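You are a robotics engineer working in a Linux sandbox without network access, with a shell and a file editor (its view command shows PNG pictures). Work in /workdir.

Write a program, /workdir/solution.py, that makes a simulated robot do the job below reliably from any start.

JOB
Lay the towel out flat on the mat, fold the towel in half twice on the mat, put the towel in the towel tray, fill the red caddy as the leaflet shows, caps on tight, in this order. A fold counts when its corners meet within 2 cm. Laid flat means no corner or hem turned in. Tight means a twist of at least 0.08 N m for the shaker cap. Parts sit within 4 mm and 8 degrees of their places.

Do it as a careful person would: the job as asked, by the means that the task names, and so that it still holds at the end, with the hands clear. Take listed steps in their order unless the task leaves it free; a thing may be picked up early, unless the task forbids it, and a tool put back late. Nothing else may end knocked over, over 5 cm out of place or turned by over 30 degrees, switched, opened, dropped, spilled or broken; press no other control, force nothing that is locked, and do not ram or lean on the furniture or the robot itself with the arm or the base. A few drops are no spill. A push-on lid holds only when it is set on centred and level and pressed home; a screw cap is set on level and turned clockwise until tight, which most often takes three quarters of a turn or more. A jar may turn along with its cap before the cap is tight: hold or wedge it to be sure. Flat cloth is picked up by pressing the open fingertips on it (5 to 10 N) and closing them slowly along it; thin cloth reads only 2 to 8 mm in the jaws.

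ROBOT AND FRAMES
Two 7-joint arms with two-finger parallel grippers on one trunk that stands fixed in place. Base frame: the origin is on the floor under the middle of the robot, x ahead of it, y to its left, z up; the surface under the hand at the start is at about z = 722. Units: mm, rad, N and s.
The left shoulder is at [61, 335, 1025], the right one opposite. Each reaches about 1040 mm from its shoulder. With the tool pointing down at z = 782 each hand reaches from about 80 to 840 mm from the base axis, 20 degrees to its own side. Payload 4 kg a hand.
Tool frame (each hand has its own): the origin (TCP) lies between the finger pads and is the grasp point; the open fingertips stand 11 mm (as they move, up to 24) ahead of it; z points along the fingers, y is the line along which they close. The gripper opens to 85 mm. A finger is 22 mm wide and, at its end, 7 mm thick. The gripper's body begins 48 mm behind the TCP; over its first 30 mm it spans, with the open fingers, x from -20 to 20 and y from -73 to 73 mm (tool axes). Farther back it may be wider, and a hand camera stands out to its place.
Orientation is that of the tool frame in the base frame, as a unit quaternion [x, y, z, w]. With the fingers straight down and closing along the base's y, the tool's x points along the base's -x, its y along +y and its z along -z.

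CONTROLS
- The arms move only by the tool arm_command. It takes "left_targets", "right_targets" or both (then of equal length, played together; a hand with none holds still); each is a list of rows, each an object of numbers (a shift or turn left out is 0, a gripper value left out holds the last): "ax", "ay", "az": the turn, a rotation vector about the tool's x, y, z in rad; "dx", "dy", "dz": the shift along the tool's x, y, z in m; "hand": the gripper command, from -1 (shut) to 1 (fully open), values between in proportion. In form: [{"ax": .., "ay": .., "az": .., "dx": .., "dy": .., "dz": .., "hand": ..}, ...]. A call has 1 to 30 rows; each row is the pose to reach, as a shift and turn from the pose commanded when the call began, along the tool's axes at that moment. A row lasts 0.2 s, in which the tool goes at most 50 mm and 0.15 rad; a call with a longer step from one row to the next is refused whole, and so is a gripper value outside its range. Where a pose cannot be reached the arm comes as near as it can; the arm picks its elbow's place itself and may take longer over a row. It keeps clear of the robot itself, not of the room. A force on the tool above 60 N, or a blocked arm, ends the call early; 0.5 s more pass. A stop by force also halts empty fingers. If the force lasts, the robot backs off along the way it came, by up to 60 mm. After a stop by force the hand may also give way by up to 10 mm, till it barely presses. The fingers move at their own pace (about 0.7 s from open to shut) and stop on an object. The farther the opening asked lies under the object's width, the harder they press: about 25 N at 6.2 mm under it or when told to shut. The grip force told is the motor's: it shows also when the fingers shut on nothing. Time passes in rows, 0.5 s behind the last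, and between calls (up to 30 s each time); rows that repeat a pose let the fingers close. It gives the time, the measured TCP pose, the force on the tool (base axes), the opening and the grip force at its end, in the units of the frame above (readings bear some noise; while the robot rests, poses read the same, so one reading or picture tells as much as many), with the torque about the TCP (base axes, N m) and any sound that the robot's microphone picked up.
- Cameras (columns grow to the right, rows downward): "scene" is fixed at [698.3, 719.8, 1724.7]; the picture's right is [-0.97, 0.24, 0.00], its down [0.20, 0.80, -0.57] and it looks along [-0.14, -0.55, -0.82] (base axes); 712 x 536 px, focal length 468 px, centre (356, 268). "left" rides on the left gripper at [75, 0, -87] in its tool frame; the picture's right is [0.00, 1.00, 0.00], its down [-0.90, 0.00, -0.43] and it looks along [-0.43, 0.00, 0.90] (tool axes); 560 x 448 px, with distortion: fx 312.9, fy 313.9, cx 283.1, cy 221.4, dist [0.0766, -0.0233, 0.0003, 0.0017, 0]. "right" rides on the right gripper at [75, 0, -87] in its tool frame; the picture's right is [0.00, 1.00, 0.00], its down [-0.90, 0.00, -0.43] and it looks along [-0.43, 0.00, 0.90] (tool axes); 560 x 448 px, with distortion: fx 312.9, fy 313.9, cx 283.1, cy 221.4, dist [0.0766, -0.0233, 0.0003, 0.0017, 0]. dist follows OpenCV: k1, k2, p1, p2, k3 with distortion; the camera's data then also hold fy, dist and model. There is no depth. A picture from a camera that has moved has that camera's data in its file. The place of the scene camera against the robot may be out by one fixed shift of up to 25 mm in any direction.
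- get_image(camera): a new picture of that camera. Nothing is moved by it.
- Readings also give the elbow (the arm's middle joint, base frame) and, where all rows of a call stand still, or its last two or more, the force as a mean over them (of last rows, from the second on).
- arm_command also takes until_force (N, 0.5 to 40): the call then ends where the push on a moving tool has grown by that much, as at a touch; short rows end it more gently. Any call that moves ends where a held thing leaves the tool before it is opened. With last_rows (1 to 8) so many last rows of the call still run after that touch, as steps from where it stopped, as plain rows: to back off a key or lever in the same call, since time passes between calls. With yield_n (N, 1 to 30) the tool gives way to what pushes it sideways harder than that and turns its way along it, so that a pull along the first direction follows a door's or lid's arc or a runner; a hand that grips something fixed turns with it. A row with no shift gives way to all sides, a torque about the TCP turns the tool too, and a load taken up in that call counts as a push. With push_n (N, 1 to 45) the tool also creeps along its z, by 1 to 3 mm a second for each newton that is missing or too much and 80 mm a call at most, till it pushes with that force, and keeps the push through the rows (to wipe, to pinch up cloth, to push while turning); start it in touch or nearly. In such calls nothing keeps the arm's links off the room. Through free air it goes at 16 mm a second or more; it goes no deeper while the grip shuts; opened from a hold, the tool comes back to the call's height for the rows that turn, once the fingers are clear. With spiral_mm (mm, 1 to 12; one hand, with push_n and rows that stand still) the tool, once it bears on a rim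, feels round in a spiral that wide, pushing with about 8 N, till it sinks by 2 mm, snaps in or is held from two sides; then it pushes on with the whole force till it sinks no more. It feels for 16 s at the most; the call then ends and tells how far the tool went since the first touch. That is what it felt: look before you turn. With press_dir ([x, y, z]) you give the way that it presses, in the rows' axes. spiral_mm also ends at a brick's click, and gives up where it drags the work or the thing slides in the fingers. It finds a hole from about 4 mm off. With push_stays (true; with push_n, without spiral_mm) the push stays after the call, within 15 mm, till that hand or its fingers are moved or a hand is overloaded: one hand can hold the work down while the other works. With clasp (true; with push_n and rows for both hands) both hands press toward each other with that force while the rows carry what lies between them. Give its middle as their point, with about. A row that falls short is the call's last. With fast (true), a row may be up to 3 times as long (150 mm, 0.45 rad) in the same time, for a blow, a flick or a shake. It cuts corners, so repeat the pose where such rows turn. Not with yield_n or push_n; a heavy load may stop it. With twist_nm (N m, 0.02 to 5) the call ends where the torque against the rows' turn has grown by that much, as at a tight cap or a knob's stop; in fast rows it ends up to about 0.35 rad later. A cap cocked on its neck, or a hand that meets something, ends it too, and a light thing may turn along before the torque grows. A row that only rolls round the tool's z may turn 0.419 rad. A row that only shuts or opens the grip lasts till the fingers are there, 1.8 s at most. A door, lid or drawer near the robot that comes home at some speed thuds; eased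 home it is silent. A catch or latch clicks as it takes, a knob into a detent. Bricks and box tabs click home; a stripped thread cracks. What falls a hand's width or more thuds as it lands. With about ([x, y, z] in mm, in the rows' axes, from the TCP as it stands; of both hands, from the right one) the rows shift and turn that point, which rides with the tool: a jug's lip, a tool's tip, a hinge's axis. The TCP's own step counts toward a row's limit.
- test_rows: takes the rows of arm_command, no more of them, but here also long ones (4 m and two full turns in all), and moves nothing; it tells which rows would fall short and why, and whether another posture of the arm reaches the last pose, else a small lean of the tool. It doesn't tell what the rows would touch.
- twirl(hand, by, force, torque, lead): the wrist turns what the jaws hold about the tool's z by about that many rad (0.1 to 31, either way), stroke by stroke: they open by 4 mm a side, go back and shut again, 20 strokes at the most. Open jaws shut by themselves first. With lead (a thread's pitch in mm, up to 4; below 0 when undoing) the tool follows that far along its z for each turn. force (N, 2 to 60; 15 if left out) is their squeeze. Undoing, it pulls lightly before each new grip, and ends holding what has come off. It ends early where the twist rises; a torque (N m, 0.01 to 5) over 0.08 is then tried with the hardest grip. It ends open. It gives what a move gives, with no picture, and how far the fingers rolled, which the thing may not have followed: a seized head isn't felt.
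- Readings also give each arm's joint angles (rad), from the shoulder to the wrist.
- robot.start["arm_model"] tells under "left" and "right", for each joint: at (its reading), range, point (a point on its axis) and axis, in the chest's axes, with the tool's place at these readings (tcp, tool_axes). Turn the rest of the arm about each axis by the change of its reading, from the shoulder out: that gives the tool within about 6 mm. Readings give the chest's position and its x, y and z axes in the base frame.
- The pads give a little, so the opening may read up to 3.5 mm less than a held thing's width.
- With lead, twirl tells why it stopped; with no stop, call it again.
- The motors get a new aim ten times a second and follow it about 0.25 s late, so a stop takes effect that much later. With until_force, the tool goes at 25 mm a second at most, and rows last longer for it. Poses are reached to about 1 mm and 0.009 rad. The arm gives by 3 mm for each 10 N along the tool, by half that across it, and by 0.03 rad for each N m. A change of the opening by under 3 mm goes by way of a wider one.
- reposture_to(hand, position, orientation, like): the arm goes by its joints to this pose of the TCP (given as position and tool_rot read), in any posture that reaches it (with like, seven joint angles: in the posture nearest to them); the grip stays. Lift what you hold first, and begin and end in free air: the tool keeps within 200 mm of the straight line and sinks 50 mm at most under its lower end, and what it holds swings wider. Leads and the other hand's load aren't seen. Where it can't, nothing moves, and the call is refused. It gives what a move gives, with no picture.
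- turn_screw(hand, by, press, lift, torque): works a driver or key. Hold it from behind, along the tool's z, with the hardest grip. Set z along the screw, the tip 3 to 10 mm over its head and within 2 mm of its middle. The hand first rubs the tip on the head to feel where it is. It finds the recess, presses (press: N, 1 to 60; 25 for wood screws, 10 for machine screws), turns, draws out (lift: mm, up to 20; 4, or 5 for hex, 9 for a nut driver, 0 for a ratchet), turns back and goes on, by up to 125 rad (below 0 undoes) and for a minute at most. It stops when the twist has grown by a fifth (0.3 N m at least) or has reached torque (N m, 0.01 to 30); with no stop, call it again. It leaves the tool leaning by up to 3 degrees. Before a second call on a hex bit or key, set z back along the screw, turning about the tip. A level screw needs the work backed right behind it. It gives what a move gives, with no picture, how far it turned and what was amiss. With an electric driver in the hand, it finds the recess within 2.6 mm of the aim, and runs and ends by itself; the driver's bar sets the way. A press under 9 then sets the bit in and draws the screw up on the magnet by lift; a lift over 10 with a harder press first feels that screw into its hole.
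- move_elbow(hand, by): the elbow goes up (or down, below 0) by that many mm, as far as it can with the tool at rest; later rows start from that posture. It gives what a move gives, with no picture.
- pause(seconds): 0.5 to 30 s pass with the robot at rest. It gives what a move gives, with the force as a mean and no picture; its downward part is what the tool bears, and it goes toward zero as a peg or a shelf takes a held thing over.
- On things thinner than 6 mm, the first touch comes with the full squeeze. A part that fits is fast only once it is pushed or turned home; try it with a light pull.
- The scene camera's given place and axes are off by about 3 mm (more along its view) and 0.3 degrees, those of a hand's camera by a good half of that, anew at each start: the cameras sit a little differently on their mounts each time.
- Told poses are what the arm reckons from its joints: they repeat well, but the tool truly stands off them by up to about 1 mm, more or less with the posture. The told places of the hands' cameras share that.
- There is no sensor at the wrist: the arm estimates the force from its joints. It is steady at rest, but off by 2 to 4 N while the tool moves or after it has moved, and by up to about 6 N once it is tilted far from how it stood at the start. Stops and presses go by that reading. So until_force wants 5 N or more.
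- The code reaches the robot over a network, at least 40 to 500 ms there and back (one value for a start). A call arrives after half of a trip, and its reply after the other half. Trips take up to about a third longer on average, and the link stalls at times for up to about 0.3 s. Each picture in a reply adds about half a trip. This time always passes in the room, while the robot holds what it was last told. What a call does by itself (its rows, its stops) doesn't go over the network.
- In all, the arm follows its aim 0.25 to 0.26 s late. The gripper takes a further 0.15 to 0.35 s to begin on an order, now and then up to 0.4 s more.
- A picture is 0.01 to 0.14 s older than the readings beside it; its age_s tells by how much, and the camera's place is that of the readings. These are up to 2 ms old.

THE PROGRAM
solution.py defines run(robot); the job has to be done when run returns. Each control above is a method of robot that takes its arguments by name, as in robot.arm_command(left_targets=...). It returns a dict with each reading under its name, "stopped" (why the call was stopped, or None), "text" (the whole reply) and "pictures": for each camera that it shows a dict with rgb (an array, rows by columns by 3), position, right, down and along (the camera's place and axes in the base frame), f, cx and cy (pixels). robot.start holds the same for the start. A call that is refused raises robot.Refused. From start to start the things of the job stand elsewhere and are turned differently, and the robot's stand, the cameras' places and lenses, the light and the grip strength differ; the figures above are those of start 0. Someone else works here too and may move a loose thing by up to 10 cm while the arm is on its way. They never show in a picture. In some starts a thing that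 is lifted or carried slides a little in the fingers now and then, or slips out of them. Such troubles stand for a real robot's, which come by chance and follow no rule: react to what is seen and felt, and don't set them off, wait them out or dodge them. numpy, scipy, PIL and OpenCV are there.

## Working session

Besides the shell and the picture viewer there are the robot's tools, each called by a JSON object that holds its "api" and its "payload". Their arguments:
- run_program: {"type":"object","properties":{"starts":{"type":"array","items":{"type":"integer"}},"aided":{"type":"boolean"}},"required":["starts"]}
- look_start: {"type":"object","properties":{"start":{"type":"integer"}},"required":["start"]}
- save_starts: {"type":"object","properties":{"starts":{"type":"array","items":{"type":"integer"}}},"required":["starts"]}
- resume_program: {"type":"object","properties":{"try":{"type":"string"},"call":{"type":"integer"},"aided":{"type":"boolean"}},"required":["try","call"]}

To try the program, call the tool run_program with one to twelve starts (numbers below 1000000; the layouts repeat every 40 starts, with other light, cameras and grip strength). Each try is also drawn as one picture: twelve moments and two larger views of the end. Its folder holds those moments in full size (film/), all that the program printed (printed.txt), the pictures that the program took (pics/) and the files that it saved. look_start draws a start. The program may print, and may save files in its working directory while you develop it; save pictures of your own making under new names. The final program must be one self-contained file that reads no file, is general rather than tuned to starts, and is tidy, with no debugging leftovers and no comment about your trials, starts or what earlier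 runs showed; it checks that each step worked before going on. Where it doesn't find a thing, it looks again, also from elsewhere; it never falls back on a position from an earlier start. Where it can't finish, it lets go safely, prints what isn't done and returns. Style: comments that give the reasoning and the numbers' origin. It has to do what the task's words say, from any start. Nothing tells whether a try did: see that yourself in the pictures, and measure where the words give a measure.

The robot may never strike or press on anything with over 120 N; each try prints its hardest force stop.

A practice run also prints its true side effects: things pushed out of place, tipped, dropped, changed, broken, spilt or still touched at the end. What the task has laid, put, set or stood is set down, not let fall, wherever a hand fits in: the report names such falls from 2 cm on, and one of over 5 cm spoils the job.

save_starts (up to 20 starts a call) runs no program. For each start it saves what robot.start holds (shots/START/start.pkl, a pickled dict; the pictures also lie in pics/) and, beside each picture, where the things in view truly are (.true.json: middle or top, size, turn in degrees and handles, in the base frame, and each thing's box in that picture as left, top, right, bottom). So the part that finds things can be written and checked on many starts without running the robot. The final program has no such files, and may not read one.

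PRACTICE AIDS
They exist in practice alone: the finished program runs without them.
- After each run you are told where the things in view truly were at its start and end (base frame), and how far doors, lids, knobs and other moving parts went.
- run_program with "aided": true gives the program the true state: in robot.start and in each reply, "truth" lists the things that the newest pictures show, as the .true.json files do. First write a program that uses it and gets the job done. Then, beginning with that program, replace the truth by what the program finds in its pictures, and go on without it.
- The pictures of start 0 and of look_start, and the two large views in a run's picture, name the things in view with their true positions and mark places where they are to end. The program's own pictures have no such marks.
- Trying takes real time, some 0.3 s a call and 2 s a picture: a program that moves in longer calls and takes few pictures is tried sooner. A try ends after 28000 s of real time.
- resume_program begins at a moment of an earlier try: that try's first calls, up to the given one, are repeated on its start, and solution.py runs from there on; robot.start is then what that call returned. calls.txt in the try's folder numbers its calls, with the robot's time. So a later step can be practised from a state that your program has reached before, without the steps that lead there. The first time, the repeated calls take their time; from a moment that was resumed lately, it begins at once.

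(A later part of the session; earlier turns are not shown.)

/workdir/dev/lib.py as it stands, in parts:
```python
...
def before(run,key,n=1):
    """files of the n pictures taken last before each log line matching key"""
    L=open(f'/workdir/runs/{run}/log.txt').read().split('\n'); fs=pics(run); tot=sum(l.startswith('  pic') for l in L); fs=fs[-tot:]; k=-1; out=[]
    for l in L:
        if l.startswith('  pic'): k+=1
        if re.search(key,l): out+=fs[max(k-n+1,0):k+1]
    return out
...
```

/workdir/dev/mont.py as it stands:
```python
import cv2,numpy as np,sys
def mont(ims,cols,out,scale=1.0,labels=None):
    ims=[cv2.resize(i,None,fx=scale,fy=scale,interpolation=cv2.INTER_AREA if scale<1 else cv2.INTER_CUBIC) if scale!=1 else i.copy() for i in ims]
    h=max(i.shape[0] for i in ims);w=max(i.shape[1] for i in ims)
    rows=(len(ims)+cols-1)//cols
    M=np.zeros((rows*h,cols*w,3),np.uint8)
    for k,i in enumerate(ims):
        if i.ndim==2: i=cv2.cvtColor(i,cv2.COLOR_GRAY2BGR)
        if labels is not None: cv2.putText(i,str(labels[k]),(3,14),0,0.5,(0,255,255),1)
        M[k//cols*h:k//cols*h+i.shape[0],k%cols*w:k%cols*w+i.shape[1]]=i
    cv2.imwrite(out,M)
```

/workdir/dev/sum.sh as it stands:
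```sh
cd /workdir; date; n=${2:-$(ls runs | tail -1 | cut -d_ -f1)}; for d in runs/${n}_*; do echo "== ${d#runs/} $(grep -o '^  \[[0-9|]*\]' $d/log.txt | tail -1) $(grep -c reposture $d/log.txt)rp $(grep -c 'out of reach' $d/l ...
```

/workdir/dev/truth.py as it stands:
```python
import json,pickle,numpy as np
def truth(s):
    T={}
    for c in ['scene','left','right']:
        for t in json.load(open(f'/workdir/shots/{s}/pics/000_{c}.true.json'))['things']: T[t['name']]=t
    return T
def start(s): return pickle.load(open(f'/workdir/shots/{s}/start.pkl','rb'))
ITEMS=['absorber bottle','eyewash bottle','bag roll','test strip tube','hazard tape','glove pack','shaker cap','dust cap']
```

{"api": "run_program", "payload": {"starts": [0,41,47,50,13,14,56,58,25,30,32,73], "aided": true}}

```text
start 0: the program ran to its end; ended at 160 s after 73 calls; force stops 0; side effects: none; picture: runs/036_start0/film.png
truly, at the start (base frame, mm): towel middle [850.0, 152.0, 740.0], its own corners [[795.0, 213.0, 723.0], [898.0, 227.0, 723.0], [889.0, 139.0, 754.0], [771.0, 48.0, 723.0]], 30% lying open; mat top [650.0, 5.0, 722.0], turned -90.0 degrees; tray top [560.0, -390.0, 724.0], turned -90.0 degrees; spill kit caddy middle [448.0, 384.0, 736.0], turned -92.0 degrees; absorber bottle middle [869.0, 449.0, 757.0], turned 42.0 degrees; eyewash bottle middle [611.0, 376.0, 757.0], turned 120.0 degrees; bag roll middle [719.0, 213.0, 757.0], turned 67.0 degrees; test strip tube middle [697.0, 548.0, 750.0], turned -3.0 degrees; hazard tape middle [697.0, 366.0, 729.0], turned 6.0 degrees; glove pack middle [549.0, 237.0, 752.0], turned -119.0 degrees; shaker cap middle [634.0, 449.0, 727.0], turned -110.0 degrees; dust cap middle [640.0, 544.0, 730.0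], turned 150.0 degrees
truly, at the end (base frame, mm): towel middle [582.0, -323.0, 745.0], its own corners [[672.0, -400.0, 726.0], [424.0, -357.0, 731.0], [664.0, -297.0, 725.0], [531.0, -302.0, 725.0]], 24% lying open; mat top [650.0, 5.0, 722.0], turned -90.0 degrees; tray top [560.0, -390.0, 724.0], turned -90.0 degrees; spill kit caddy middle [448.0, 384.0, 736.0], turned -92.0 degrees; absorber bottle middle [869.0, 449.0, 757.0], turned 42.0 degrees; eyewash bottle middle [611.0, 376.0, 757.0], turned 120.0 degrees; bag roll middle [719.0, 213.0, 757.0], turned 67.0 degrees; test strip tube middle [697.0, 548.0, 750.0], turned -3.0 degrees; hazard tape middle [697.0, 366.0, 729.0], turned 6.0 degrees; glove pack middle [549.0, 237.0, 752.0], turned -119.0 degrees; shaker cap middle [634.0, 449.0, 727.0], turned -110.0 degrees; dust cap middle [640.0, 544.0, 730.0], turned 150.0 degrees; towel tray middle [560.0, -390.0, 735.0], turned -90.0 degrees; lockout padlock middle [490.0, -743.0, 755.0], turned -8.0 degrees

start 41: the program ran to its end; ended at 366 s after 195 calls; force stops 0; side effects: none; picture: runs/036_start41/film.png
truly, at the start (base frame, mm): towel middle [773.0, 80.0, 743.0], its own corners [[738.0, 155.0, 725.0], [832.0, 109.0, 728.0], [798.0, 44.0, 767.0], [674.0, -12.0, 723.0]], 27% lying open; mat top [650.0, 5.0, 722.0], turned -90.0 degrees; tray top [560.0, -390.0, 724.0], turned -90.0 degrees; spill kit caddy middle [492.0, 299.0, 738.0], turned -126.0 degrees; absorber bottle middle [862.0, 295.0, 757.0], turned 87.0 degrees; eyewash bottle middle [719.0, 444.0, 757.0], turned -5.0 degrees; bag roll middle [774.0, 395.0, 755.0], turned -167.0 degrees; test strip tube middle [630.0, 402.0, 750.0], turned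 -101.0 degrees; hazard tape middle [661.0, 311.0, 729.0], turned 166.0 degrees; glove pack middle [814.0, 521.0, 750.0], turned 11.0 degrees; shaker cap middle [546.0, 494.0, 727.0], turned 113.0 degrees; dust cap middle [628.0, 224.0, 732.0], turned 76.0 degrees; towel tray middle [560.0, -390.0, 735.0], turned -90.0 degrees
truly, at the end (base frame, mm): towel middle [670.0, -164.0, 731.0], its own corners [[722.0, -210.0, 723.0], [440.0, -215.0, 723.0], [780.0, -232.0, 736.0], [794.0, -4.0, 725.0]], 43% lying open; mat top [650.0, 5.0, 722.0], turned -90.0 degrees; tray top [560.0, -390.0, 724.0], turned -90.0 degrees; spill kit caddy middle [492.0, 299.0, 738.0], turned -126.0 degrees; absorber bottle middle [862.0, 295.0, 757.0], turned 87.0 degrees; eyewash bottle middle [719.0, 444.0, 757.0], turned -5.0 degrees; bag roll middle [774.0, 395.0, 755.0], turned -167.0 degrees; test strip tube middle [630.0, 402.0, 750.0], turned -101.0 degrees; hazard tape middle [661.0, 311.0, 729.0], turned 166.0 degrees; glove pack middle [814.0, 521.0, 750.0], turned 11.0 degrees; shaker cap middle [546.0, 494.0, 727.0], turned 113.0 degrees; dust cap middle [628.0, 224.0, 732.0], turned 76.0 degrees; towel tray middle [560.0, -390.0, 735.0], turned -90.0 degrees; lockout padlock middle [490.0, -743.0, 755.0], turned -8.0 degrees

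start 47: the program ran to its end; ended at 630 s after 273 calls; force stops 0; side effects: none; picture: runs/036_start47/film.png
truly, at the start (base frame, mm): towel middle [827.0, 97.0, 737.0], its own corners [[784.0, 151.0, 723.0], [883.0, 137.0, 721.0], [845.0, 71.0, 763.0], [695.0, -9.0, 723.0]], 34% lying open; mat top [600.0, 5.0, 722.0], turned -90.0 degrees; tray top [510.0, -390.0, 724.0], turned -90.0 degrees; spill kit caddy middle [425.0, 488.0, 736.0], turned 70.0 degrees; absorber bottle middle [824.0, 383.0, 757.0], turned 133.0 degrees; eyewash bottle middle [806.0, 298.0, 757.0], turned 26.0 degrees; bag roll middle [683.0, 412.0, 755.0], turned -2.0 degrees; test strip tube middle [627.0, 297.0, 750.0], turned 115.0 degrees; hazard tape middle [716.0, 282.0, 731.0], turned -86.0 degrees; glove pack middle [577.0, 356.0, 750.0], turned 153.0 degrees; shaker cap middle [610.0, 432.0, 727.0], turned 118.0 degrees; dust cap middle [659.0, 355.0, 730.0], turned 137.0 degrees; towel tray middle [510.0, -390.0, 735.0], turned -90.0 degrees
truly, at the end (base frame, mm): towel middle [507.0, -377.0, 732.0], its own corners [[414.0, -315.0, 739.0], [428.0, -335.0, 725.0], [419.0, -330.0, 725.0], [422.0, -318.0, 725.0]], 24% lying open; mat top [600.0, 5.0, 722.0], turned -90.0 degrees; tray top [510.0, -390.0, 724.0], turned -90.0 degrees; spill kit caddy middle [425.0, 488.0, 736.0], turned 70.0 degrees; absorber bottle middle [824.0, 383.0, 757.0], turned 133.0 degrees; eyewash bottle middle [806.0, 298.0, 757.0], turned 26.0 degrees; bag roll middle [683.0, 412.0, 755.0], turned -2.0 degrees; test strip tube middle [627.0, 297.0, 750.0], turned 115.0 degrees; hazard tape middle [716.0, 282.0, 731.0], turned -86.0 degrees; glove pack middle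 [577.0, 356.0, 750.0], turned 153.0 degrees; shaker cap middle [610.0, 432.0, 727.0], turned 118.0 degrees; dust cap middle [659.0, 355.0, 730.0], turned 137.0 degrees; towel tray middle [510.0, -390.0, 735.0], turned -90.0 degrees

start 50: the program ran to its end; ended at 409 s after 199 calls; force stops 0; side effects: none; picture: runs/036_start50/film.png
truly, at the start (base frame, mm): towel middle [685.0, 140.0, 743.0], its own corners [[641.0, 212.0, 723.0], [746.0, 192.0, 733.0], [724.0, 144.0, 760.0], [604.0, 42.0, 725.0]], 24% lying open; mat top [600.0, 5.0, 722.0], turned -90.0 degrees; tray top [510.0, -390.0, 724.0], turned -90.0 degrees; spill kit caddy middle [430.0, 446.0, 736.0], turned -89.0 degrees; absorber bottle middle [680.0, 283.0, 759.0], turned 126.0 degrees; eyewash bottle middle [714.0, 394.0, 757.0], turned -126.0 degrees; bag roll middle [678.0, 553.0, 755.0], turned -75.0 degrees; test strip tube middle [588.0, 332.0, 750.0], turned -141.0 degrees; hazard tape middle [811.0, 352.0, 729.0], turned 99.0 degrees; glove pack middle [616.0, 404.0, 750.0], turned -115.0 degrees; shaker cap middle [529.0, 232.0, 729.0], turned 126.0 degrees; dust cap middle [545.0, 536.0, 730.0], turned -143.0 degrees; towel tray middle [510.0, -390.0, 735.0], turned -90.0 degrees
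truly, at the end (base frame, mm): towel middle [584.0, -85.0, 728.0], its own corners [[376.0, -199.0, 723.0], [488.0, 6.0, 723.0], [754.0, 32.0, 737.0], [749.0, -231.0, 724.0]], 73% lying open; mat top [600.0, 5.0, 722.0], turned -90.0 degrees; tray top [510.0, -390.0, 724.0], turned -90.0 degrees; spill kit caddy middle [430.0, 446.0, 736.0], turned -89.0 degrees; absorber bottle middle [680.0, 283.0, 759.0], turned 126.0 degrees; eyewash bottle middle [714.0, 394.0, 757.0], turned -126.0 degrees; bag roll middle [678.0, 553.0, 755.0], turned -75.0 degrees; test strip tube middle [588.0, 332.0, 750.0], turned -141.0 degrees; hazard tape middle [811.0, 352.0, 729.0], turned 99.0 degrees; glove pack middle [616.0, 404.0, 750.0], turned -115.0 degrees; shaker cap middle [529.0, 232.0, 729.0], turned 126.0 degrees; dust cap middle [545.0, 536.0, 730.0], turned -143.0 degrees; towel tray middle [510.0, -390.0, 735.0], turned -90.0 degrees; lockout padlock middle [440.0, -743.0, 755.0], turned -8.0 degrees

start 13: the program ran to its end; ended at 653 s after 319 calls; force stops 0; side effects: none; picture: runs/036_start13/film.png
truly, at the start (base frame, mm): towel middle [655.0, 200.0, 741.0], its own corners [[585.0, 239.0, 723.0], [691.0, 276.0, 726.0], [715.0, 212.0, 743.0], [595.0, 60.0, 723.0]], 29% lying open; mat top [500.0, 5.0, 722.0], turned -90.0 degrees; tray top [410.0, -390.0, 724.0], turned -90.0 degrees; spill kit caddy middle [309.0, 363.0, 736.0], turned -87.0 degrees; absorber bottle middle [727.0, 312.0, 757.0], turned 139.0 degrees; eyewash bottle middle [643.0, 549.0, 757.0], turned 50.0 degrees; bag roll middle [485.0, 322.0, 755.0], turned -156.0 degrees; test strip tube middle [615.0, 465.0, 750.0], turned 8.0 degrees; hazard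 tape middle [621.0, 346.0, 729.0], turned 171.0 degrees; glove pack middle [443.0, 182.0, 752.0], turned 169.0 degrees; shaker cap middle [498.0, 487.0, 727.0], turned -117.0 degrees; dust cap middle [470.0, 404.0, 730.0], turned -107.0 degrees
truly, at the end (base frame, mm): towel middle [515.0, -80.0, 726.0], its own corners [[326.0, -223.0, 728.0], [335.0, 1.0, 723.0], [662.0, 76.0, 734.0], [718.0, -207.0, 727.0]], 88% lying open; mat top [500.0, 5.0, 722.0], turned -90.0 degrees; tray top [410.0, -390.0, 724.0], turned -90.0 degrees; spill kit caddy middle [309.0, 363.0, 736.0], turned -87.0 degrees; absorber bottle middle [727.0, 312.0, 757.0], turned 139.0 degrees; eyewash bottle middle [643.0, 549.0, 757.0], turned 50.0 degrees; bag roll middle [485.0, 322.0, 755.0], turned -156.0 degrees; test strip tube middle [615.0, 465.0, 750.0], turned 8.0 degrees; hazard tape middle [621.0, 346.0, 729.0], turned 171.0 degrees; glove pack middle [443.0, 182.0, 752.0], turned 169.0 degrees; shaker cap middle [498.0, 487.0, 727.0], turned -117.0 degrees; dust cap middle [470.0, 404.0, 730.0], turned -107.0 degrees; towel tray middle [410.0, -390.0, 735.0], turned -90.0 degrees; pocket lamp middle [423.0, -758.0, 753.0], turned -90.0 degrees; leaflet middle [748.0, -425.0, 804.0], turned -91.0 degrees; lockout padlock middle [340.0, -743.0, 755.0], turned -8.0 degrees

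start 14: the program ran to its end; ended at 292 s after 136 calls; force stops 0; side effects: none; picture: runs/036_start14/film.png
truly, at the start (base frame, mm): towel middle [747.0, 207.0, 740.0], its own corners [[707.0, 252.0, 723.0], [811.0, 253.0, 731.0], [778.0, 194.0, 752.0], [642.0, 101.0, 723.0]], 27% lying open; mat top [600.0, 105.0, 722.0], turned -90.0 degrees; tray top [510.0, -290.0, 724.0], turned -90.0 degrees; spill kit caddy middle [508.0, 307.0, 738.0], turned -141.0 degrees; absorber bottle middle [627.0, 465.0, 757.0], turned 61.0 degrees; eyewash bottle middle [379.0, 590.0, 757.0], turned -78.0 degrees; bag roll middle [663.0, 271.0, 757.0], turned 88.0 degrees; test strip tube middle [369.0, 405.0, 750.0], turned 119.0 degrees; hazard tape middle [855.0, 511.0, 729.0], turned 47.0 degrees; glove pack middle [807.0, 383.0, 751.0], turned 74.0 degrees; shaker cap middle [686.0, 383.0, 727.0], turned -13.0 degrees; dust cap middle [678.0, 568.0, 730.0], turned 23.0 degrees
truly, at the end (base frame, mm): towel middle [503.0, -293.0, 734.0], its own corners [[393.0, -230.0, 731.0], [414.0, -247.0, 729.0], [414.0, -241.0, 727.0], [409.0, -236.0, 732.0]], 26% lying open; mat top [600.0, 105.0, 722.0], turned -90.0 degrees; tray top [510.0, -290.0, 724.0], turned -90.0 degrees; spill kit caddy middle [508.0, 307.0, 738.0], turned -141.0 degrees; absorber bottle middle [627.0, 465.0, 757.0], turned 61.0 degrees; eyewash bottle middle [379.0, 590.0, 757.0], turned -78.0 degrees; bag roll middle [663.0, 271.0, 757.0], turned 88.0 degrees; test strip tube middle [369.0, 405.0, 750.0], turned 119.0 degrees; hazard tape middle [855.0, 511.0, 729.0], turned 47.0 degrees; glove pack middle [807.0, 383.0, 751.0], turned 74.0 degrees; shaker cap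 middle [686.0, 383.0, 727.0], turned -13.0 degrees; dust cap middle [678.0, 568.0, 730.0], turned 23.0 degrees; towel tray middle [510.0, -290.0, 735.0], turned -90.0 degrees; leaflet middle [816.0, -318.0, 804.0], turned -91.0 degrees

start 56: the program ran to its end; ended at 488 s after 242 calls; force stops 0; side effects: none; picture: runs/036_start56/film.png
truly, at the start (base frame, mm): towel middle [786.0, 178.0, 742.0], its own corners [[728.0, 249.0, 723.0], [838.0, 291.0, 744.0], [816.0, 202.0, 742.0], [724.0, 36.0, 723.0]], 27% lying open; mat top [600.0, 5.0, 722.0], turned -90.0 degrees; tray top [510.0, -390.0, 724.0], turned -90.0 degrees; spill kit caddy middle [413.0, 425.0, 736.0], turned 86.0 degrees; absorber bottle middle [557.0, 277.0, 759.0], turned -101.0 degrees; eyewash bottle middle [675.0, 411.0, 757.0], turned 19.0 degrees; bag roll middle [769.0, 290.0, 755.0], turned 40.0 degrees; test strip tube middle [553.0, 545.0, 750.0], turned -62.0 degrees; hazard tape middle [725.0, 540.0, 729.0], turned -163.0 degrees; glove pack middle [535.0, 412.0, 750.0], turned 71.0 degrees; shaker cap middle [374.0, 204.0, 729.0], turned 176.0 degrees; dust cap middle [688.0, 317.0, 730.0], turned -74.0 degrees
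truly, at the end (base frame, mm): towel middle [630.0, -145.0, 731.0], its own corners [[742.0, -220.0, 723.0], [727.0, 53.0, 743.0], [645.0, -169.0, 723.0], [444.0, -265.0, 723.0]], 45% lying open; mat top [600.0, 5.0, 722.0], turned -90.0 degrees; tray top [510.0, -390.0, 724.0], turned -90.0 degrees; spill kit caddy middle [413.0, 425.0, 736.0], turned 86.0 degrees; absorber bottle middle [557.0, 277.0, 759.0], turned -101.0 degrees; eyewash bottle middle [675.0, 411.0, 757.0], turned 19.0 degrees; bag roll middle [769.0, 290.0, 755.0], turned 40.0 degrees; hazard tape middle [725.0, 540.0, 729.0], turned -163.0 degrees; glove pack middle [535.0, 412.0, 750.0], turned 71.0 degrees; shaker cap middle [374.0, 204.0, 729.0], turned 176.0 degrees; dust cap middle [688.0, 317.0, 730.0], turned -74.0 degrees; towel tray middle [510.0, -390.0, 735.0], turned -90.0 degrees; lockout padlock middle [440.0, -743.0, 755.0], turned -8.0 degrees; pocket lamp middle [523.0, -758.0, 753.0], turned -90.0 degrees

start 58: the program ran to its end; ended at 364 s after 140 calls; force stops 0; side effects: none; picture: runs/036_start58/film.png
truly, at the start (base frame, mm): towel middle [742.0, 134.0, 739.0], its own corners [[700.0, 191.0, 723.0], [806.0, 162.0, 723.0], [793.0, 112.0, 737.0], [599.0, 59.0, 723.0]], 31% lying open; mat top [600.0, 5.0, 722.0], turned -90.0 degrees; tray top [510.0, -390.0, 724.0], turned -90.0 degrees; spill kit caddy middle [395.0, 357.0, 736.0], turned -91.0 degrees; absorber bottle middle [559.0, 444.0, 757.0], turned -112.0 degrees; eyewash bottle middle [747.0, 298.0, 757.0], turned -8.0 degrees; bag roll middle [752.0, 488.0, 755.0], turned -99.0 degrees; test strip tube middle [507.0, 565.0, 750.0], turned -132.0 degrees; hazard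 tape middle [599.0, 370.0, 729.0], turned -95.0 degrees; glove pack middle [603.0, 240.0, 752.0], turned -131.0 degrees; shaker cap middle [708.0, 558.0, 727.0], turned -67.0 degrees; dust cap middle [511.0, 298.0, 730.0], turned 180.0 degrees; towel tray middle [510.0, -390.0, 735.0], turned -90.0 degrees
truly, at the end (base frame, mm): towel middle [502.0, -381.0, 731.0], its own corners [[409.0, -317.0, 727.0], [407.0, -329.0, 728.0], [403.0, -329.0, 729.0], [415.0, -322.0, 725.0]], 25% lying open; mat top [600.0, 5.0, 722.0], turned -90.0 degrees; tray top [510.0, -390.0, 724.0], turned -90.0 degrees; spill kit caddy middle [395.0, 357.0, 736.0], turned -91.0 degrees; absorber bottle middle [559.0, 444.0, 757.0], turned -112.0 degrees; eyewash bottle middle [747.0, 298.0, 757.0], turned -8.0 degrees; bag roll middle [752.0, 488.0, 755.0], turned -99.0 degrees; test strip tube middle [507.0, 565.0, 750.0], turned -132.0 degrees; hazard tape middle [599.0, 370.0, 729.0], turned -95.0 degrees; glove pack middle [603.0, 240.0, 752.0], turned -131.0 degrees; shaker cap middle [708.0, 558.0, 727.0], turned -67.0 degrees; dust cap middle [511.0, 298.0, 730.0], turned 180.0 degrees; towel tray middle [510.0, -390.0, 735.0], turned -90.0 degrees

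start 25: the program ran to its end; ended at 364 s after 180 calls; force stops 0; side effects: none; picture: runs/036_start25/film.png
truly, at the start (base frame, mm): towel middle [661.0, 81.0, 741.0], its own corners [[633.0, 163.0, 726.0], [719.0, 104.0, 723.0], [773.0, 0.0, 723.0], [561.0, 1.0, 723.0]], 31% lying open; mat top [500.0, 5.0, 722.0], turned -90.0 degrees; tray top [410.0, -390.0, 724.0], turned -90.0 degrees; spill kit caddy middle [383.0, 272.0, 738.0], turned 107.0 degrees; absorber bottle middle [779.0, 361.0, 757.0], turned 99.0 degrees; eyewash bottle middle [459.0, 419.0, 757.0], turned -31.0 degrees; bag roll middle [324.0, 459.0, 755.0], turned 87.0 degrees; test strip tube middle [526.0, 299.0, 750.0], turned 159.0 degrees; hazard tape middle [654.0, 278.0, 731.0], turned 41.0 degrees; glove pack middle [267.0, 464.0, 750.0], turned 139.0 degrees; shaker cap middle [632.0, 390.0, 727.0], turned -176.0 degrees; dust cap middle [640.0, 507.0, 730.0], turned 12.0 degrees
truly, at the end (base frame, mm): towel middle [533.0, -71.0, 727.0], its own corners [[328.0, -187.0, 723.0], [364.0, -69.0, 726.0], [727.0, 36.0, 723.0], [715.0, -191.0, 723.0]], 70% lying open; mat top [500.0, 5.0, 722.0], turned -90.0 degrees; tray top [410.0, -390.0, 724.0], turned -90.0 degrees; spill kit caddy middle [383.0, 272.0, 738.0], turned 107.0 degrees; absorber bottle middle [779.0, 361.0, 757.0], turned 99.0 degrees; eyewash bottle middle [459.0, 419.0, 757.0], turned -31.0 degrees; bag roll middle [324.0, 459.0, 755.0], turned 87.0 degrees; test strip tube middle [526.0, 299.0, 750.0], turned 159.0 degrees; hazard tape middle [654.0, 278.0, 731.0], turned 41.0 degrees; glove pack middle [267.0, 464.0, 750.0], turned 139.0 degrees; shaker cap middle [632.0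, 390.0, 727.0], turned -176.0 degrees; dust cap middle [640.0, 507.0, 730.0], turned 12.0 degrees; towel tray middle [410.0, -390.0, 735.0], turned -90.0 degrees; pocket lamp middle [423.0, -758.0, 753.0], turned -90.0 degrees; lockout padlock middle [340.0, -743.0, 755.0], turned -8.0 degrees

start 30: the program ran to its end; ended at 709 s after 327 calls; force stops 0; side effects: none; picture: runs/036_start30/film.png
truly, at the start (base frame, mm): towel middle [751.0, 167.0, 741.0], its own corners [[702.0, 232.0, 723.0], [813.0, 223.0, 723.0], [786.0, 137.0, 753.0], [613.0, 77.0, 723.0]], 31% lying open; mat top [600.0, 55.0, 722.0], turned -90.0 degrees; tray top [510.0, -340.0, 724.0], turned -90.0 degrees; spill kit caddy middle [428.0, 457.0, 736.0], turned -102.0 degrees; absorber bottle middle [817.0, 404.0, 757.0], turned -77.0 degrees; eyewash bottle middle [714.0, 555.0, 757.0], turned 75.0 degrees; bag roll middle [583.0, 391.0, 755.0], turned -41.0 degrees; test strip tube middle [463.0, 239.0, 752.0], turned -103.0 degrees; hazard tape middle [570.0, 585.0, 729.0], turned -23.0 degrees; glove pack middle [579.0, 462.0, 750.0], turned -42.0 degrees; shaker cap middle [644.0, 209.0, 729.0], turned -122.0 degrees; dust cap middle [696.0, 340.0, 730.0], turned 82.0 degrees; towel tray middle [510.0, -340.0, 735.0], turned -90.0 degrees
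truly, at the end (base frame, mm): towel middle [567.0, -10.0, 727.0], its own corners [[402.0, 157.0, 725.0], [365.0, -137.0, 729.0], [751.0, -143.0, 731.0], [723.0, 39.0, 733.0]], 84% lying open; mat top [600.0, 55.0, 722.0], turned -90.0 degrees; tray top [510.0, -340.0, 724.0], turned -90.0 degrees; spill kit caddy middle [428.0, 457.0, 736.0], turned -102.0 degrees; absorber bottle middle [817.0, 404.0, 757.0], turned -77.0 degrees; eyewash bottle middle [714.0, 555.0, 757.0], turned 75.0 degrees; bag roll middle [583.0, 391.0, 755.0], turned -41.0 degrees; test strip tube middle [463.0, 239.0, 752.0], turned -103.0 degrees; hazard tape middle [570.0, 585.0, 729.0], turned -23.0 degrees; glove pack middle [579.0, 462.0, 750.0], turned -42.0 degrees; shaker cap middle [644.0, 209.0, 729.0], turned -122.0 degrees; dust cap middle [696.0, 340.0, 730.0], turned 82.0 degrees; towel tray middle [510.0, -340.0, 735.0], turned -90.0 degrees; lockout padlock middle [440.0, -693.0, 755.0], turned -8.0 degrees; pocket lamp middle [523.0, -708.0, 753.0], turned -90.0 degrees

start 32: the program ran to its end; ended at 326 s after 141 calls; force stops 0; side effects: none; picture: runs/036_start32/film.png
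truly, at the start (base frame, mm): towel middle [856.0, 262.0, 741.0], its own corners [[813.0, 313.0, 723.0], [918.0, 324.0, 723.0], [889.0, 218.0, 759.0], [730.0, 187.0, 723.0]], 29% lying open; mat top [650.0, 105.0, 722.0], turned -90.0 degrees; tray top [560.0, -290.0, 724.0], turned -90.0 degrees; spill kit caddy middle [458.0, 593.0, 736.0], turned -79.0 degrees; absorber bottle middle [689.0, 655.0, 757.0], turned 165.0 degrees; eyewash bottle middle [644.0, 386.0, 757.0], turned 165.0 degrees; bag roll middle [672.0, 552.0, 755.0], turned -104.0 degrees; test strip tube middle [492.0, 385.0, 750.0], turned 87.0 degrees; hazard tape middle [779.0, 336.0, 731.0], turned -10.0 degrees; glove pack middle [429.0, 436.0, 750.0], turned -140.0 degrees; shaker cap middle [546.0, 347.0, 729.0], turned 37.0 degrees; dust cap middle [678.0, 440.0, 730.0], turned -178.0 degrees
truly, at the end (base frame, mm): towel middle [536.0, -279.0, 733.0], its own corners [[453.0, -204.0, 734.0], [481.0, -249.0, 725.0], [446.0, -203.0, 725.0], [454.0, -211.0, 732.0]], 25% lying open; mat top [650.0, 105.0, 722.0], turned -90.0 degrees; tray top [560.0, -290.0, 724.0], turned -90.0 degrees; spill kit caddy middle [458.0, 593.0, 736.0], turned -79.0 degrees; absorber bottle middle [689.0, 655.0, 757.0], turned 165.0 degrees; eyewash bottle middle [644.0, 386.0, 757.0], turned 165.0 degrees; bag roll middle [672.0, 552.0, 755.0], turned -104.0 degrees; test strip tube middle [492.0, 385.0, 750.0], turned 87.0 degrees; hazard tape middle [779.0, 336.0, 731.0], turned -10.0 degrees; glove pack middle [429.0, 436.0, 750.0], turned -140.0 degrees; shaker cap middle [546.0, 347.0, 729.0], turned 37.0 degrees; dust cap middle [678.0, 440.0, 730.0], turned -178.0 degrees; towel tray middle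 [560.0, -290.0, 735.0], turned -90.0 degrees

start 73: the program ran to its end; ended at 374 s after 186 calls; force stops 0; side effects: none; picture: runs/036_start73/film.png
truly, at the start (base frame, mm): towel middle [726.0, 143.0, 741.0], its own corners [[688.0, 221.0, 724.0], [793.0, 186.0, 727.0], [771.0, 120.0, 751.0], [602.0, 68.0, 723.0]], 29% lying open; mat top [600.0, 5.0, 722.0], turned -90.0 degrees; tray top [510.0, -390.0, 724.0], turned -90.0 degrees; spill kit caddy middle [407.0, 414.0, 736.0], turned -95.0 degrees; absorber bottle middle [543.0, 345.0, 757.0], turned 128.0 degrees; eyewash bottle middle [630.0, 492.0, 757.0], turned -85.0 degrees; bag roll middle [527.0, 561.0, 755.0], turned -170.0 degrees; test strip tube middle [631.0, 406.0, 750.0], turned 55.0 degrees; hazard tape middle [717.0, 450.0, 729.0], turned 165.0 degrees; glove pack middle [644.0, 342.0, 750.0], turned -156.0 degrees; shaker cap middle [503.0, 196.0, 729.0], turned -33.0 degrees; towel tray middle [510.0, -390.0, 735.0], turned -90.0 degrees
truly, at the end (base frame, mm): towel middle [565.0, -91.0, 728.0], its own corners [[415.0, -9.0, 723.0], [355.0, -187.0, 723.0], [739.0, -219.0, 723.0], [745.0, 19.0, 723.0]], 61% lying open; mat top [600.0, 5.0, 722.0], turned -90.0 degrees; tray top [510.0, -390.0, 724.0], turned -90.0 degrees; spill kit caddy middle [407.0, 414.0, 736.0], turned -95.0 degrees; absorber bottle middle [543.0, 345.0, 757.0], turned 128.0 degrees; eyewash bottle middle [630.0, 492.0, 757.0], turned -85.0 degrees; bag roll middle [527.0, 561.0, 755.0], turned -170.0 degrees; test strip tube middle [631.0, 406.0, 750.0], turned 55.0 degrees; hazard tape middle [717.0, 450.0, 729.0], turned 165.0 degrees; glove pack middle [644.0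, 342.0, 750.0], turned -156.0 degrees; shaker cap middle [503.0, 196.0, 729.0], turned -33.0 degrees; dust cap middle [743.0, 152.0, 732.0], turned 33.0 degrees; towel tray middle [510.0, -390.0, 735.0], turned -90.0 degrees; lockout padlock middle [440.0, -743.0, 755.0], turned -8.0 degrees; pocket lamp middle [523.0, -758.0, 753.0], turned -90.0 degrees
```

```bash
cd /workdir; bash dev/sum.sh '^R' | sed "s/'//g"
```

```text
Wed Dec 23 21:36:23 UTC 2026
== 036_start0   [160|323] 0rp 0oor
R tray ([0,-2],0.0)
R mat [646,10] push 16.0
R seen 420 [95,181,274,236] d3 [94,104,124,152,167,219] d2 [104,219] 0.3 60
R SETBACK the towels third corner isnt in view
R SETBACK the towel isnt in view
R SETBACK the towel isnt in view
== 036_start13   [653|1416] 1rp 0oor
R tray ([-2,-2],0.0)
R mat [498,6] push 16.0
R seen 420 [87,196,270,222] d3 [70,112,134,179,195,236] d2 [112,236] 0.29 60
R flat [248,282,273,315] [16,8] 0.646 0.67 32 err [44,27,81,47]
R SETBACK the towel doesnt lie flat
R seen 420 [244,276,267,308] d3 [185,228,233,244,313,314] d2 [228,314] 0.67 32
R flat [363,365,276,292] [6,6] 0.865 0.89 14 err [3,6,17,18]
R flat [372,378,291,284] [4,15] 0.891 0.92 23 err [1,3,27,17]
R flat [374,380,278,299] [12,4] 0.901 0.93 20 err [3,17,15,18]
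R flat [380,374,289,291] [4,4] 0.911 0.95 10 err [0,1,15,16]
R flat [368,404,258,247] [9,22] 0.811 0.83 31 err [1,24,59,12]
R SETBACK the towel doesnt lie flat
R seen 420 [359,394,252,241] d3 [269,278,292,391,411,458] d2 [278,458] 0.83 31
R flat [356,390,278,292] [14,26] 0.869 0.89 23 err [7,29,26,7]
R flat [371,399,282,270] [23,18] 0.872 0.9 19 err [7,26,31,6]
R flat [391,394,291,290] [17,4] 0.942 0.96 18 err [5,3,30,5]
R flat [384,397,303,236] [23,11] 0.859 0.88 29 err [8,18,35,7]
R SETBACK the towel doesnt lie flat
== 036_start14   [292|752] 0rp 0oor
R tray ([-2,-2],0.0)
R mat [600,105] push 9.0
R seen 420 [102,170,210,268] d3 [71,96,104,164,167,227] d2 [92,227] 0.27 57
R flat [382,390,282,294] [9,3] 0.923 0.96 16 err [4,0,6,9]
R flat [393,394,288,293] [3,4] 0.953 1.0 10 err [2,1,3,2]
R w [2.4,2.8] 
R seen 380 [197,198,293,293] d3 [4,5,294,295,295,296] d2 [5,296] 0.5 15
R mis 6 [195,291]
R w [4.4,4.0] 
R seen 330 [204,199,154,146] d3 [7,7,9,12,13,15] d2 [7,15] 0.26 34
R mis 29 [141,195]
R w [4.8] 
R w [3.6] 
R seen 400 [190,195,167,136] d3 [6,9,12,17,24,27] d2 [7,27] 0.26 36
== 036_start25   [364|991] 0rp 0oor
R tray ([0,-2],0.0)
R mat [495,6] push 16.0
R seen 420 [73,235,281,233] d3 [104,117,177,189,212,215] d2 [117,215] 0.31 58
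R flat [384,379,262,184] [7,4] 0.706 0.74 25 err [95,2,6,3]
R SETBACK the towel doesnt lie flat
R seen 420 [375,370,256,180] d3 [97,257,362,382,382,457] d2 [256,456] 0.74 25
R flat [94,324,277,347] [30,39] 0.497 0.53 40 err [58,11,38,5]
R SETBACK the towel doesnt lie flat
R seen 420 [91,318,271,340] d3 [120,218,282,325,325,342] d2 [218,342] 0.53 40
R flat [374,392,235,193] [17,8] 0.671 0.7 29 err [1,78,12,11]
R SETBACK the towel doesnt lie flat
== 036_start30   [709|1720] 0rp 0oor
R tray ([-1,0],0.0)
R mat [603,54] push 9.0
R seen 420 [69,208,269,244] d3 [95,111,130,179,186,248] d2 [111,248] 0.31 65
R flat [389,391,281,292] [7,4] 0.93 0.97 14 err [6,3,7,2]
R flat [398,393,291,291] [5,11] 0.953 0.99 11 err [5,10,3,2]
R flat [397,396,291,297] [4,7] 0.966 1.0 10 err [2,6,1,1]
R w [2.4,2.8] 
R seen 380 [201,197,297,298] d3 [6,6,290,293,296,299] d2 [6,299] 0.51 16
R mis 10 [196,294]
R w [4.8,3.6] 
R seen 330 [206,200,146,150] d3 [5,7,8,8,15,16] d2 [7,16] 0.24 31
R mis 17 [143,196]
R w [5.2] 
R SETBACK the towel isnt in view
R seen 420 [189,196,146,143] d3 [4,8,10,10,18,20] d2 [4,15] 0.25 35
R SETBACK the hanging towel isnt in view
R seen 420 [178,97,178,177] d3 [7,11,14,62,64,74] d2 [11,73] 0.12 69
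R flat [331,387,254,302] [14,6] 0.819 0.84 34 err [5,6,14,57]
R SETBACK the towel doesnt lie flat
== 036_start32   [326|812] 0rp 0oor
R tray ([0,-2],0.0)
R mat [650,106] push 16.0
R seen 420 [140,149,276,214] d3 [106,116,127,151,166,233] d2 [110,233] 0.29 58
R flat [374,398,287,295] [11,2] 0.93 0.96 20 err [1,1,2,8]
R flat [394,394,295,289] [11,11] 0.952 0.98 11 err [6,11,0,8]
R flat [396,396,296,294] [2,6] 0.971 0.99 8 err [0,5,1,2]
R w [2.4,2.4] 
R seen 380 [200,199,296,299] d3 [6,9,290,292,297,299] d2 [9,299] 0.5 14
R mis 9 [196,295]
R w [4.4,4.4] 
R seen 330 [213,194,142,157] d3 [6,10,14,26,34,34] d2 [10,34] 0.26 29
R mis 28 [144,196]
R w [4.0] 
R w [2.4] 
R seen 400 [188,211,151,141] d3 [7,11,13,47,54,58] d2 [7,58] 0.25 34
== 036_start41   [366|1004] 0rp 0oor
R tray ([1,-2],0.01)
R mat [651,8] push 9.0
R seen 420 [80,205,215,246] d3 [83,105,133,143,179,199] d2 [105,199] 0.27 60
R flat [361,397,243,122] [13,2] 0.569 0.61 30 err [105,4,8,24]
R SETBACK the towel doesnt lie flat
R seen 420 [352,389,239,119] d3 [107,263,285,363,392,446] d2 [263,446] 0.61 30
R SETBACK the arms stopped short with the towel
R seen 420 [402,195,204,402] d3 [78,231,269,291,354,382] d2 [231,382] 0.45 40
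R flat [433,56,261,433] [57,29] 0.384 0.43 40 err [101,24,51,17]
R SETBACK the towel doesnt lie flat
== 036_start47   [629|1340] 1rp 2oor
R tray ([2,-2],0.0)
R mat [600,10] push 9.0
R seen 420 [95,205,281,253] d3 [87,100,108,175,183,238] d2 [100,238] 0.34 51
R flat [383,389,288,292] [6,3] 0.931 0.96 17 err [4,2,2,9]
R flat [396,397,295,289] [4,6] 0.962 0.98 12 err [3,3,4,3]
R w [2.8,2.8] 
R seen 380 [199,201,294,295] d3 [4,5,294,294,296,296] d2 [5,296] 0.51 13
R mis 9 [196,292]
R w [4.4,3.6] 
R seen 330 [202,203,152,150] d3 [2,4,6,12,12,14] d2 [4,14] 0.27 17
R mis 21 [142,196]
R w [6.4] 
R SETBACK the towel isnt in view
R seen 420 [181,199,150,138] d3 [2,3,4,9,10,11] d2 [3,9] 0.25 27
R flat [376,392,270,300] [12,5] 0.903 0.93 19 err [2,5,12,12]
R flat [383,399,293,283] [5,11] 0.93 0.96 18 err [19,6,6,4]
R flat [396,397,290,298] [6,6] 0.967 0.99 9 err [2,6,6,9]
R w [2.4,2.8] 
R seen 380 [199,200,298,296] d3 [4,8,291,291,293,293] d2 [6,293] 0.51 12
R mis 9 [196,294]
R w [4.4,4.8] 
R seen 330 [203,202,152,152] d3 [4,5,5,14,17,18] d2 [4,18] 0.26 15
R mis 22 [143,196]
R w [4.8] 
R w [3.2] 
R seen 400 [193,198,156,139] d3 [10,12,16,18,21,28] d2 [10,24] 0.24 35
== 036_start50   [408|994] 1rp 2oor
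R tray ([0,0],0.0)
R mat [602,6] push 9.0
R seen 420 [141,145,174,263] d3 [59,107,113,161,174,207] d2 [107,207] 0.24 59
R flat [395,385,254,208] [7,4] 0.751 0.78 20 err [82,7,3,17]
R SETBACK the towel doesnt lie flat
R seen 420 [385,375,248,204] d3 [137,240,389,390,396,461] d2 [240,461] 0.78 20
R flat [355,397,235,215] [13,27] 0.698 0.74 28 err [15,3,3,82]
R SETBACK the towel doesnt lie flat
R seen 420 [346,387,229,210] d3 [189,247,306,350,391,454] d2 [246,454] 0.74 28
R flat [326,388,210,262] [15,33] 0.69 0.73 31 err [15,78,47,7]
R SETBACK the towel doesnt lie flat
== 036_start56   [488|1197] 0rp 0oor
R tray ([-1,-2],0.0)
R mat [600,4] push 16.0
R seen 420 [116,134,247,234] d3 [92,102,120,191,213,280] d2 [100,279] 0.27 63
R flat [386,389,292,291] [19,3] 0.937 0.98 16 err [24,1,4,2]
R flat [384,384,270,281] [15,14] 0.879 0.92 24 err [16,6,17,2]
R flat [394,393,287,295] [12,6] 0.949 0.98 12 err [4,11,4,1]
R flat [387,396,285,276] [12,5] 0.909 0.94 17 err [3,10,4,4]
R flat [380,398,249,230] [32,7] 0.782 0.81 33 err [46,12,4,8]
R SETBACK the towel doesnt lie flat
R seen 420 [371,389,242,225] d3 [234,284,361,390,450,460] d2 [284,460] 0.81 33
R SETBACK the towels third corner isnt in view
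R seen 420 [235,266,116,118] d3 [111,119,145,160,176,277] d2 [118,277] 0.26 58
R flat [481,187,266,481] [13,69] 0.43 0.45 34 err [7,19,105,69]
R SETBACK the towel doesnt lie flat
== 036_start58   [363|852] 1rp 2oor
R tray ([-1,-2],0.0)
R mat [602,9] push 9.0
R seen 420 [100,202,243,247] d3 [54,110,123,166,202,231] d2 [110,231] 0.31 56
R flat [383,392,288,293] [3,2] 0.938 0.98 14 err [0,4,5,3]
R flat [392,394,293,290] [2,7] 0.953 0.99 10 err [8,3,2,1]
R w [2.4,2.4] 
R seen 380 [199,199,293,296] d3 [4,5,291,292,293,294] d2 [4,294] 0.51 15
R mis 12 [194,292]
R w [4.4,4.4] 
R seen 330 [205,200,150,149] d3 [2,6,7,15,19,21] d2 [6,21] 0.27 27
R mis 20 [142,194]
R w [4.8] 
R w [6.4] 
R seen 400 [202,200,156,138] d3 [4,8,11,12,14,14] d2 [8,14] 0.25 33
== 036_start73   [374|969] 0rp 0oor
R tray ([2,0],0.01)
R mat [598,3] push 16.0
R seen 420 [296,174,259,296] d3 [74,111,133,176,179,225] d2 [111,225] 0.29 63
R flat [386,383,271,297] [8,5] 0.908 0.94 16 err [4,3,7,4]
R flat [401,376,247,304] [19,15] 0.888 0.92 32 err [3,16,41,4]
R SETBACK the towel doesnt lie flat
R seen 420 [391,366,241,296] d3 [285,290,348,395,454,484] d2 [290,484] 0.92 32
R SETBACK the arms stopped short with the towel
R seen 420 [381,374,241,299] d3 [254,297,373,396,465,479] d2 [297,479] 0.92 25
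R flat [334,415,234,159] [15,26] 0.588 0.61 28 err [40,26,3,16]
R SETBACK the towel doesnt lie flat
```

```bash
cd /workdir/dev; python3 - <<'E'
from lib import *
ims=[];lab=[]
for r in ['036_start41','036_start50','036_start25','036_start13','036_start73','036_start56']:
    fs=before(r,'^R flat')
    for f in fs[:2]: ims.append(cv2.imread(f)); lab.append(r[4:]+f[-14:-4])
mont(ims,4,'/workdir/dev/a.png',0.7,lab)
E
grep -n -A14 "> draw_flat" ../runs/036_start50/log.txt | head -18 | cut -c1-175;  grep -n -A16 "> draw_flat" ../runs/022_start10/log.txt | head -18 | cut -c1-175
```

```text
74:> draw_flat 1.0 208.0
75-  [126|312] n12 l [373,38,1175]>[373,37,1176] w1.5 F[0,-2,2] r [373,-170,1178]>[373,-172,1178] w10.6 F[1,0,1]  
76-  [127|319] n4 l [266,38,1145]>[266,38,1145] w1.5 F[0,-1,1] r [266,-171,1148]>[267,-171,1148] w10.6 F[0,1,1]  
77-  [133|343] n21 l [728,38,772]>[728,39,772] w1.5 F[0,-1,2] r [728,-170,772]>[729,-169,773] w10.6 F[-1,1,-1]  
78-  [134|348] n4 l [727,26,749]>[727,26,750] w1.5 F[0,-1,2] r [728,-158,749]>[728,-159,749] w10.6 F[-1,0,0]  
79-  [136|353] n1 l [727,26,750]>[728,26,749] w49.8 F[-1,-1,2]  
80-  [139|362] n11 r [729,-200,749]>[729,-200,743] w54.3 F[0,2,3] {'push_n': 5.0} 
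81-  [140|365] n3 l [728,26,859]>[727,26,859] w49.8 F[-2,-1,0] r [729,-200,853]>[729,-200,850] w54.3 F[-1,2,-1]  
82-< draw_flat None
83-  [145|370] n22 l [543,-29,1105]>[543,-29,1106] w85.1 F[0,-2,2] r [430,-466,1080]>[430,-467,1081] w85.1 F[0,2,0]  
84-  pic 18 left T [[378,-74,725],[352,-209,723],[740,-234,724],[760,5,729]] 0.78 742.0
85-R flat [395, 385, 254, 208] [7, 4] 0.751 0.78 20 err [82, 7, 3, 17]
86-R SETBACK the towel doesn't lie flat
87-> put_down
88-  [149|374] n12 l [430,294,1080]>[430,295,1080] w85.1 F[0,-2,1]  
--
147:> draw_flat 1.0 208.0
148-  [251|666] n12 l [373,38,1175]>[371,40,1176] w2.3 F[-1,-3,1] r [373,-170,1178]>[372,-172,1178] w10.3 F[0,2,0]  
73:> draw_flat 1 170 ['left']
74-  [104|267] n10 l [373,-4,1129]>[374,-4,1130] w1.6 F[4,0,0] r [373,-162,1129]>[374,-163,1129] w2.8 F[-1,-1,1]  
75-> tauten 320.0
76-  [108|277] n12 l [373,77,1129]>[373,56,1128] w2.0 F[2,-1,0] r [373,-244,1129]>[373,-222,1130] w2.8 F[-1,0,2] {'until_force': 6.0} ["stopped in row 11 (left hand): the forc
77-< tauten 270.81
78-@ hang 270.80881915446815
79-  [109|280] n4 l [284,52,1099]>[284,53,1100] w1.6 F[2,0,0] r [284,-219,1099]>[283,-219,1099] w2.8 F[-1,-1,2]  
80-  [114|297] n19 l [700,52,772]>[699,51,773] w1.6 F[0,2,0] r [700,-219,772]>[699,-218,770] w2.8 F[-2,0,0]  
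81-  [116|303] n4 l [685,52,749]>[685,52,748] w1.6 F[2,0,-1] r [685,-219,749]>[686,-219,749] w2.8 F[-2,-1,2]  
82-@ landed 270.80881915446815
83-  pic 17 right T [[341,55,723],[355,-242,723],[700,-213,723],[687,61,753]] 0.88 759.0
84-  pic 18 left T [[341,55,723],[355,-242,723],[700,-213,723],[687,61,752]] 0.88 758.0
85-  [118|309] n1 l [685,52,748]>[686,52,748] w50.0 F[0,1,-1]  
86-  [121|314] n11 r [730,-219,749]>[730,-219,746] w54.4 F[-2,-2,1] {'push_n': 5.0} 
87-  [122|317] n3 l [686,52,858]>[686,52,859] w50.0 F[2,0,0] r [730,-219,856]>[730,-220,856] w54.4 F[-2,-2,2]  
88-< draw_flat True
89-  [127|320] n22 l [543,-25,1105]>[543,-25,1105] w85.2 F[-1,1,1] r [430,-464,1080]>[431,-464,1080] w85.2 F[-1,0,1]  
--
```

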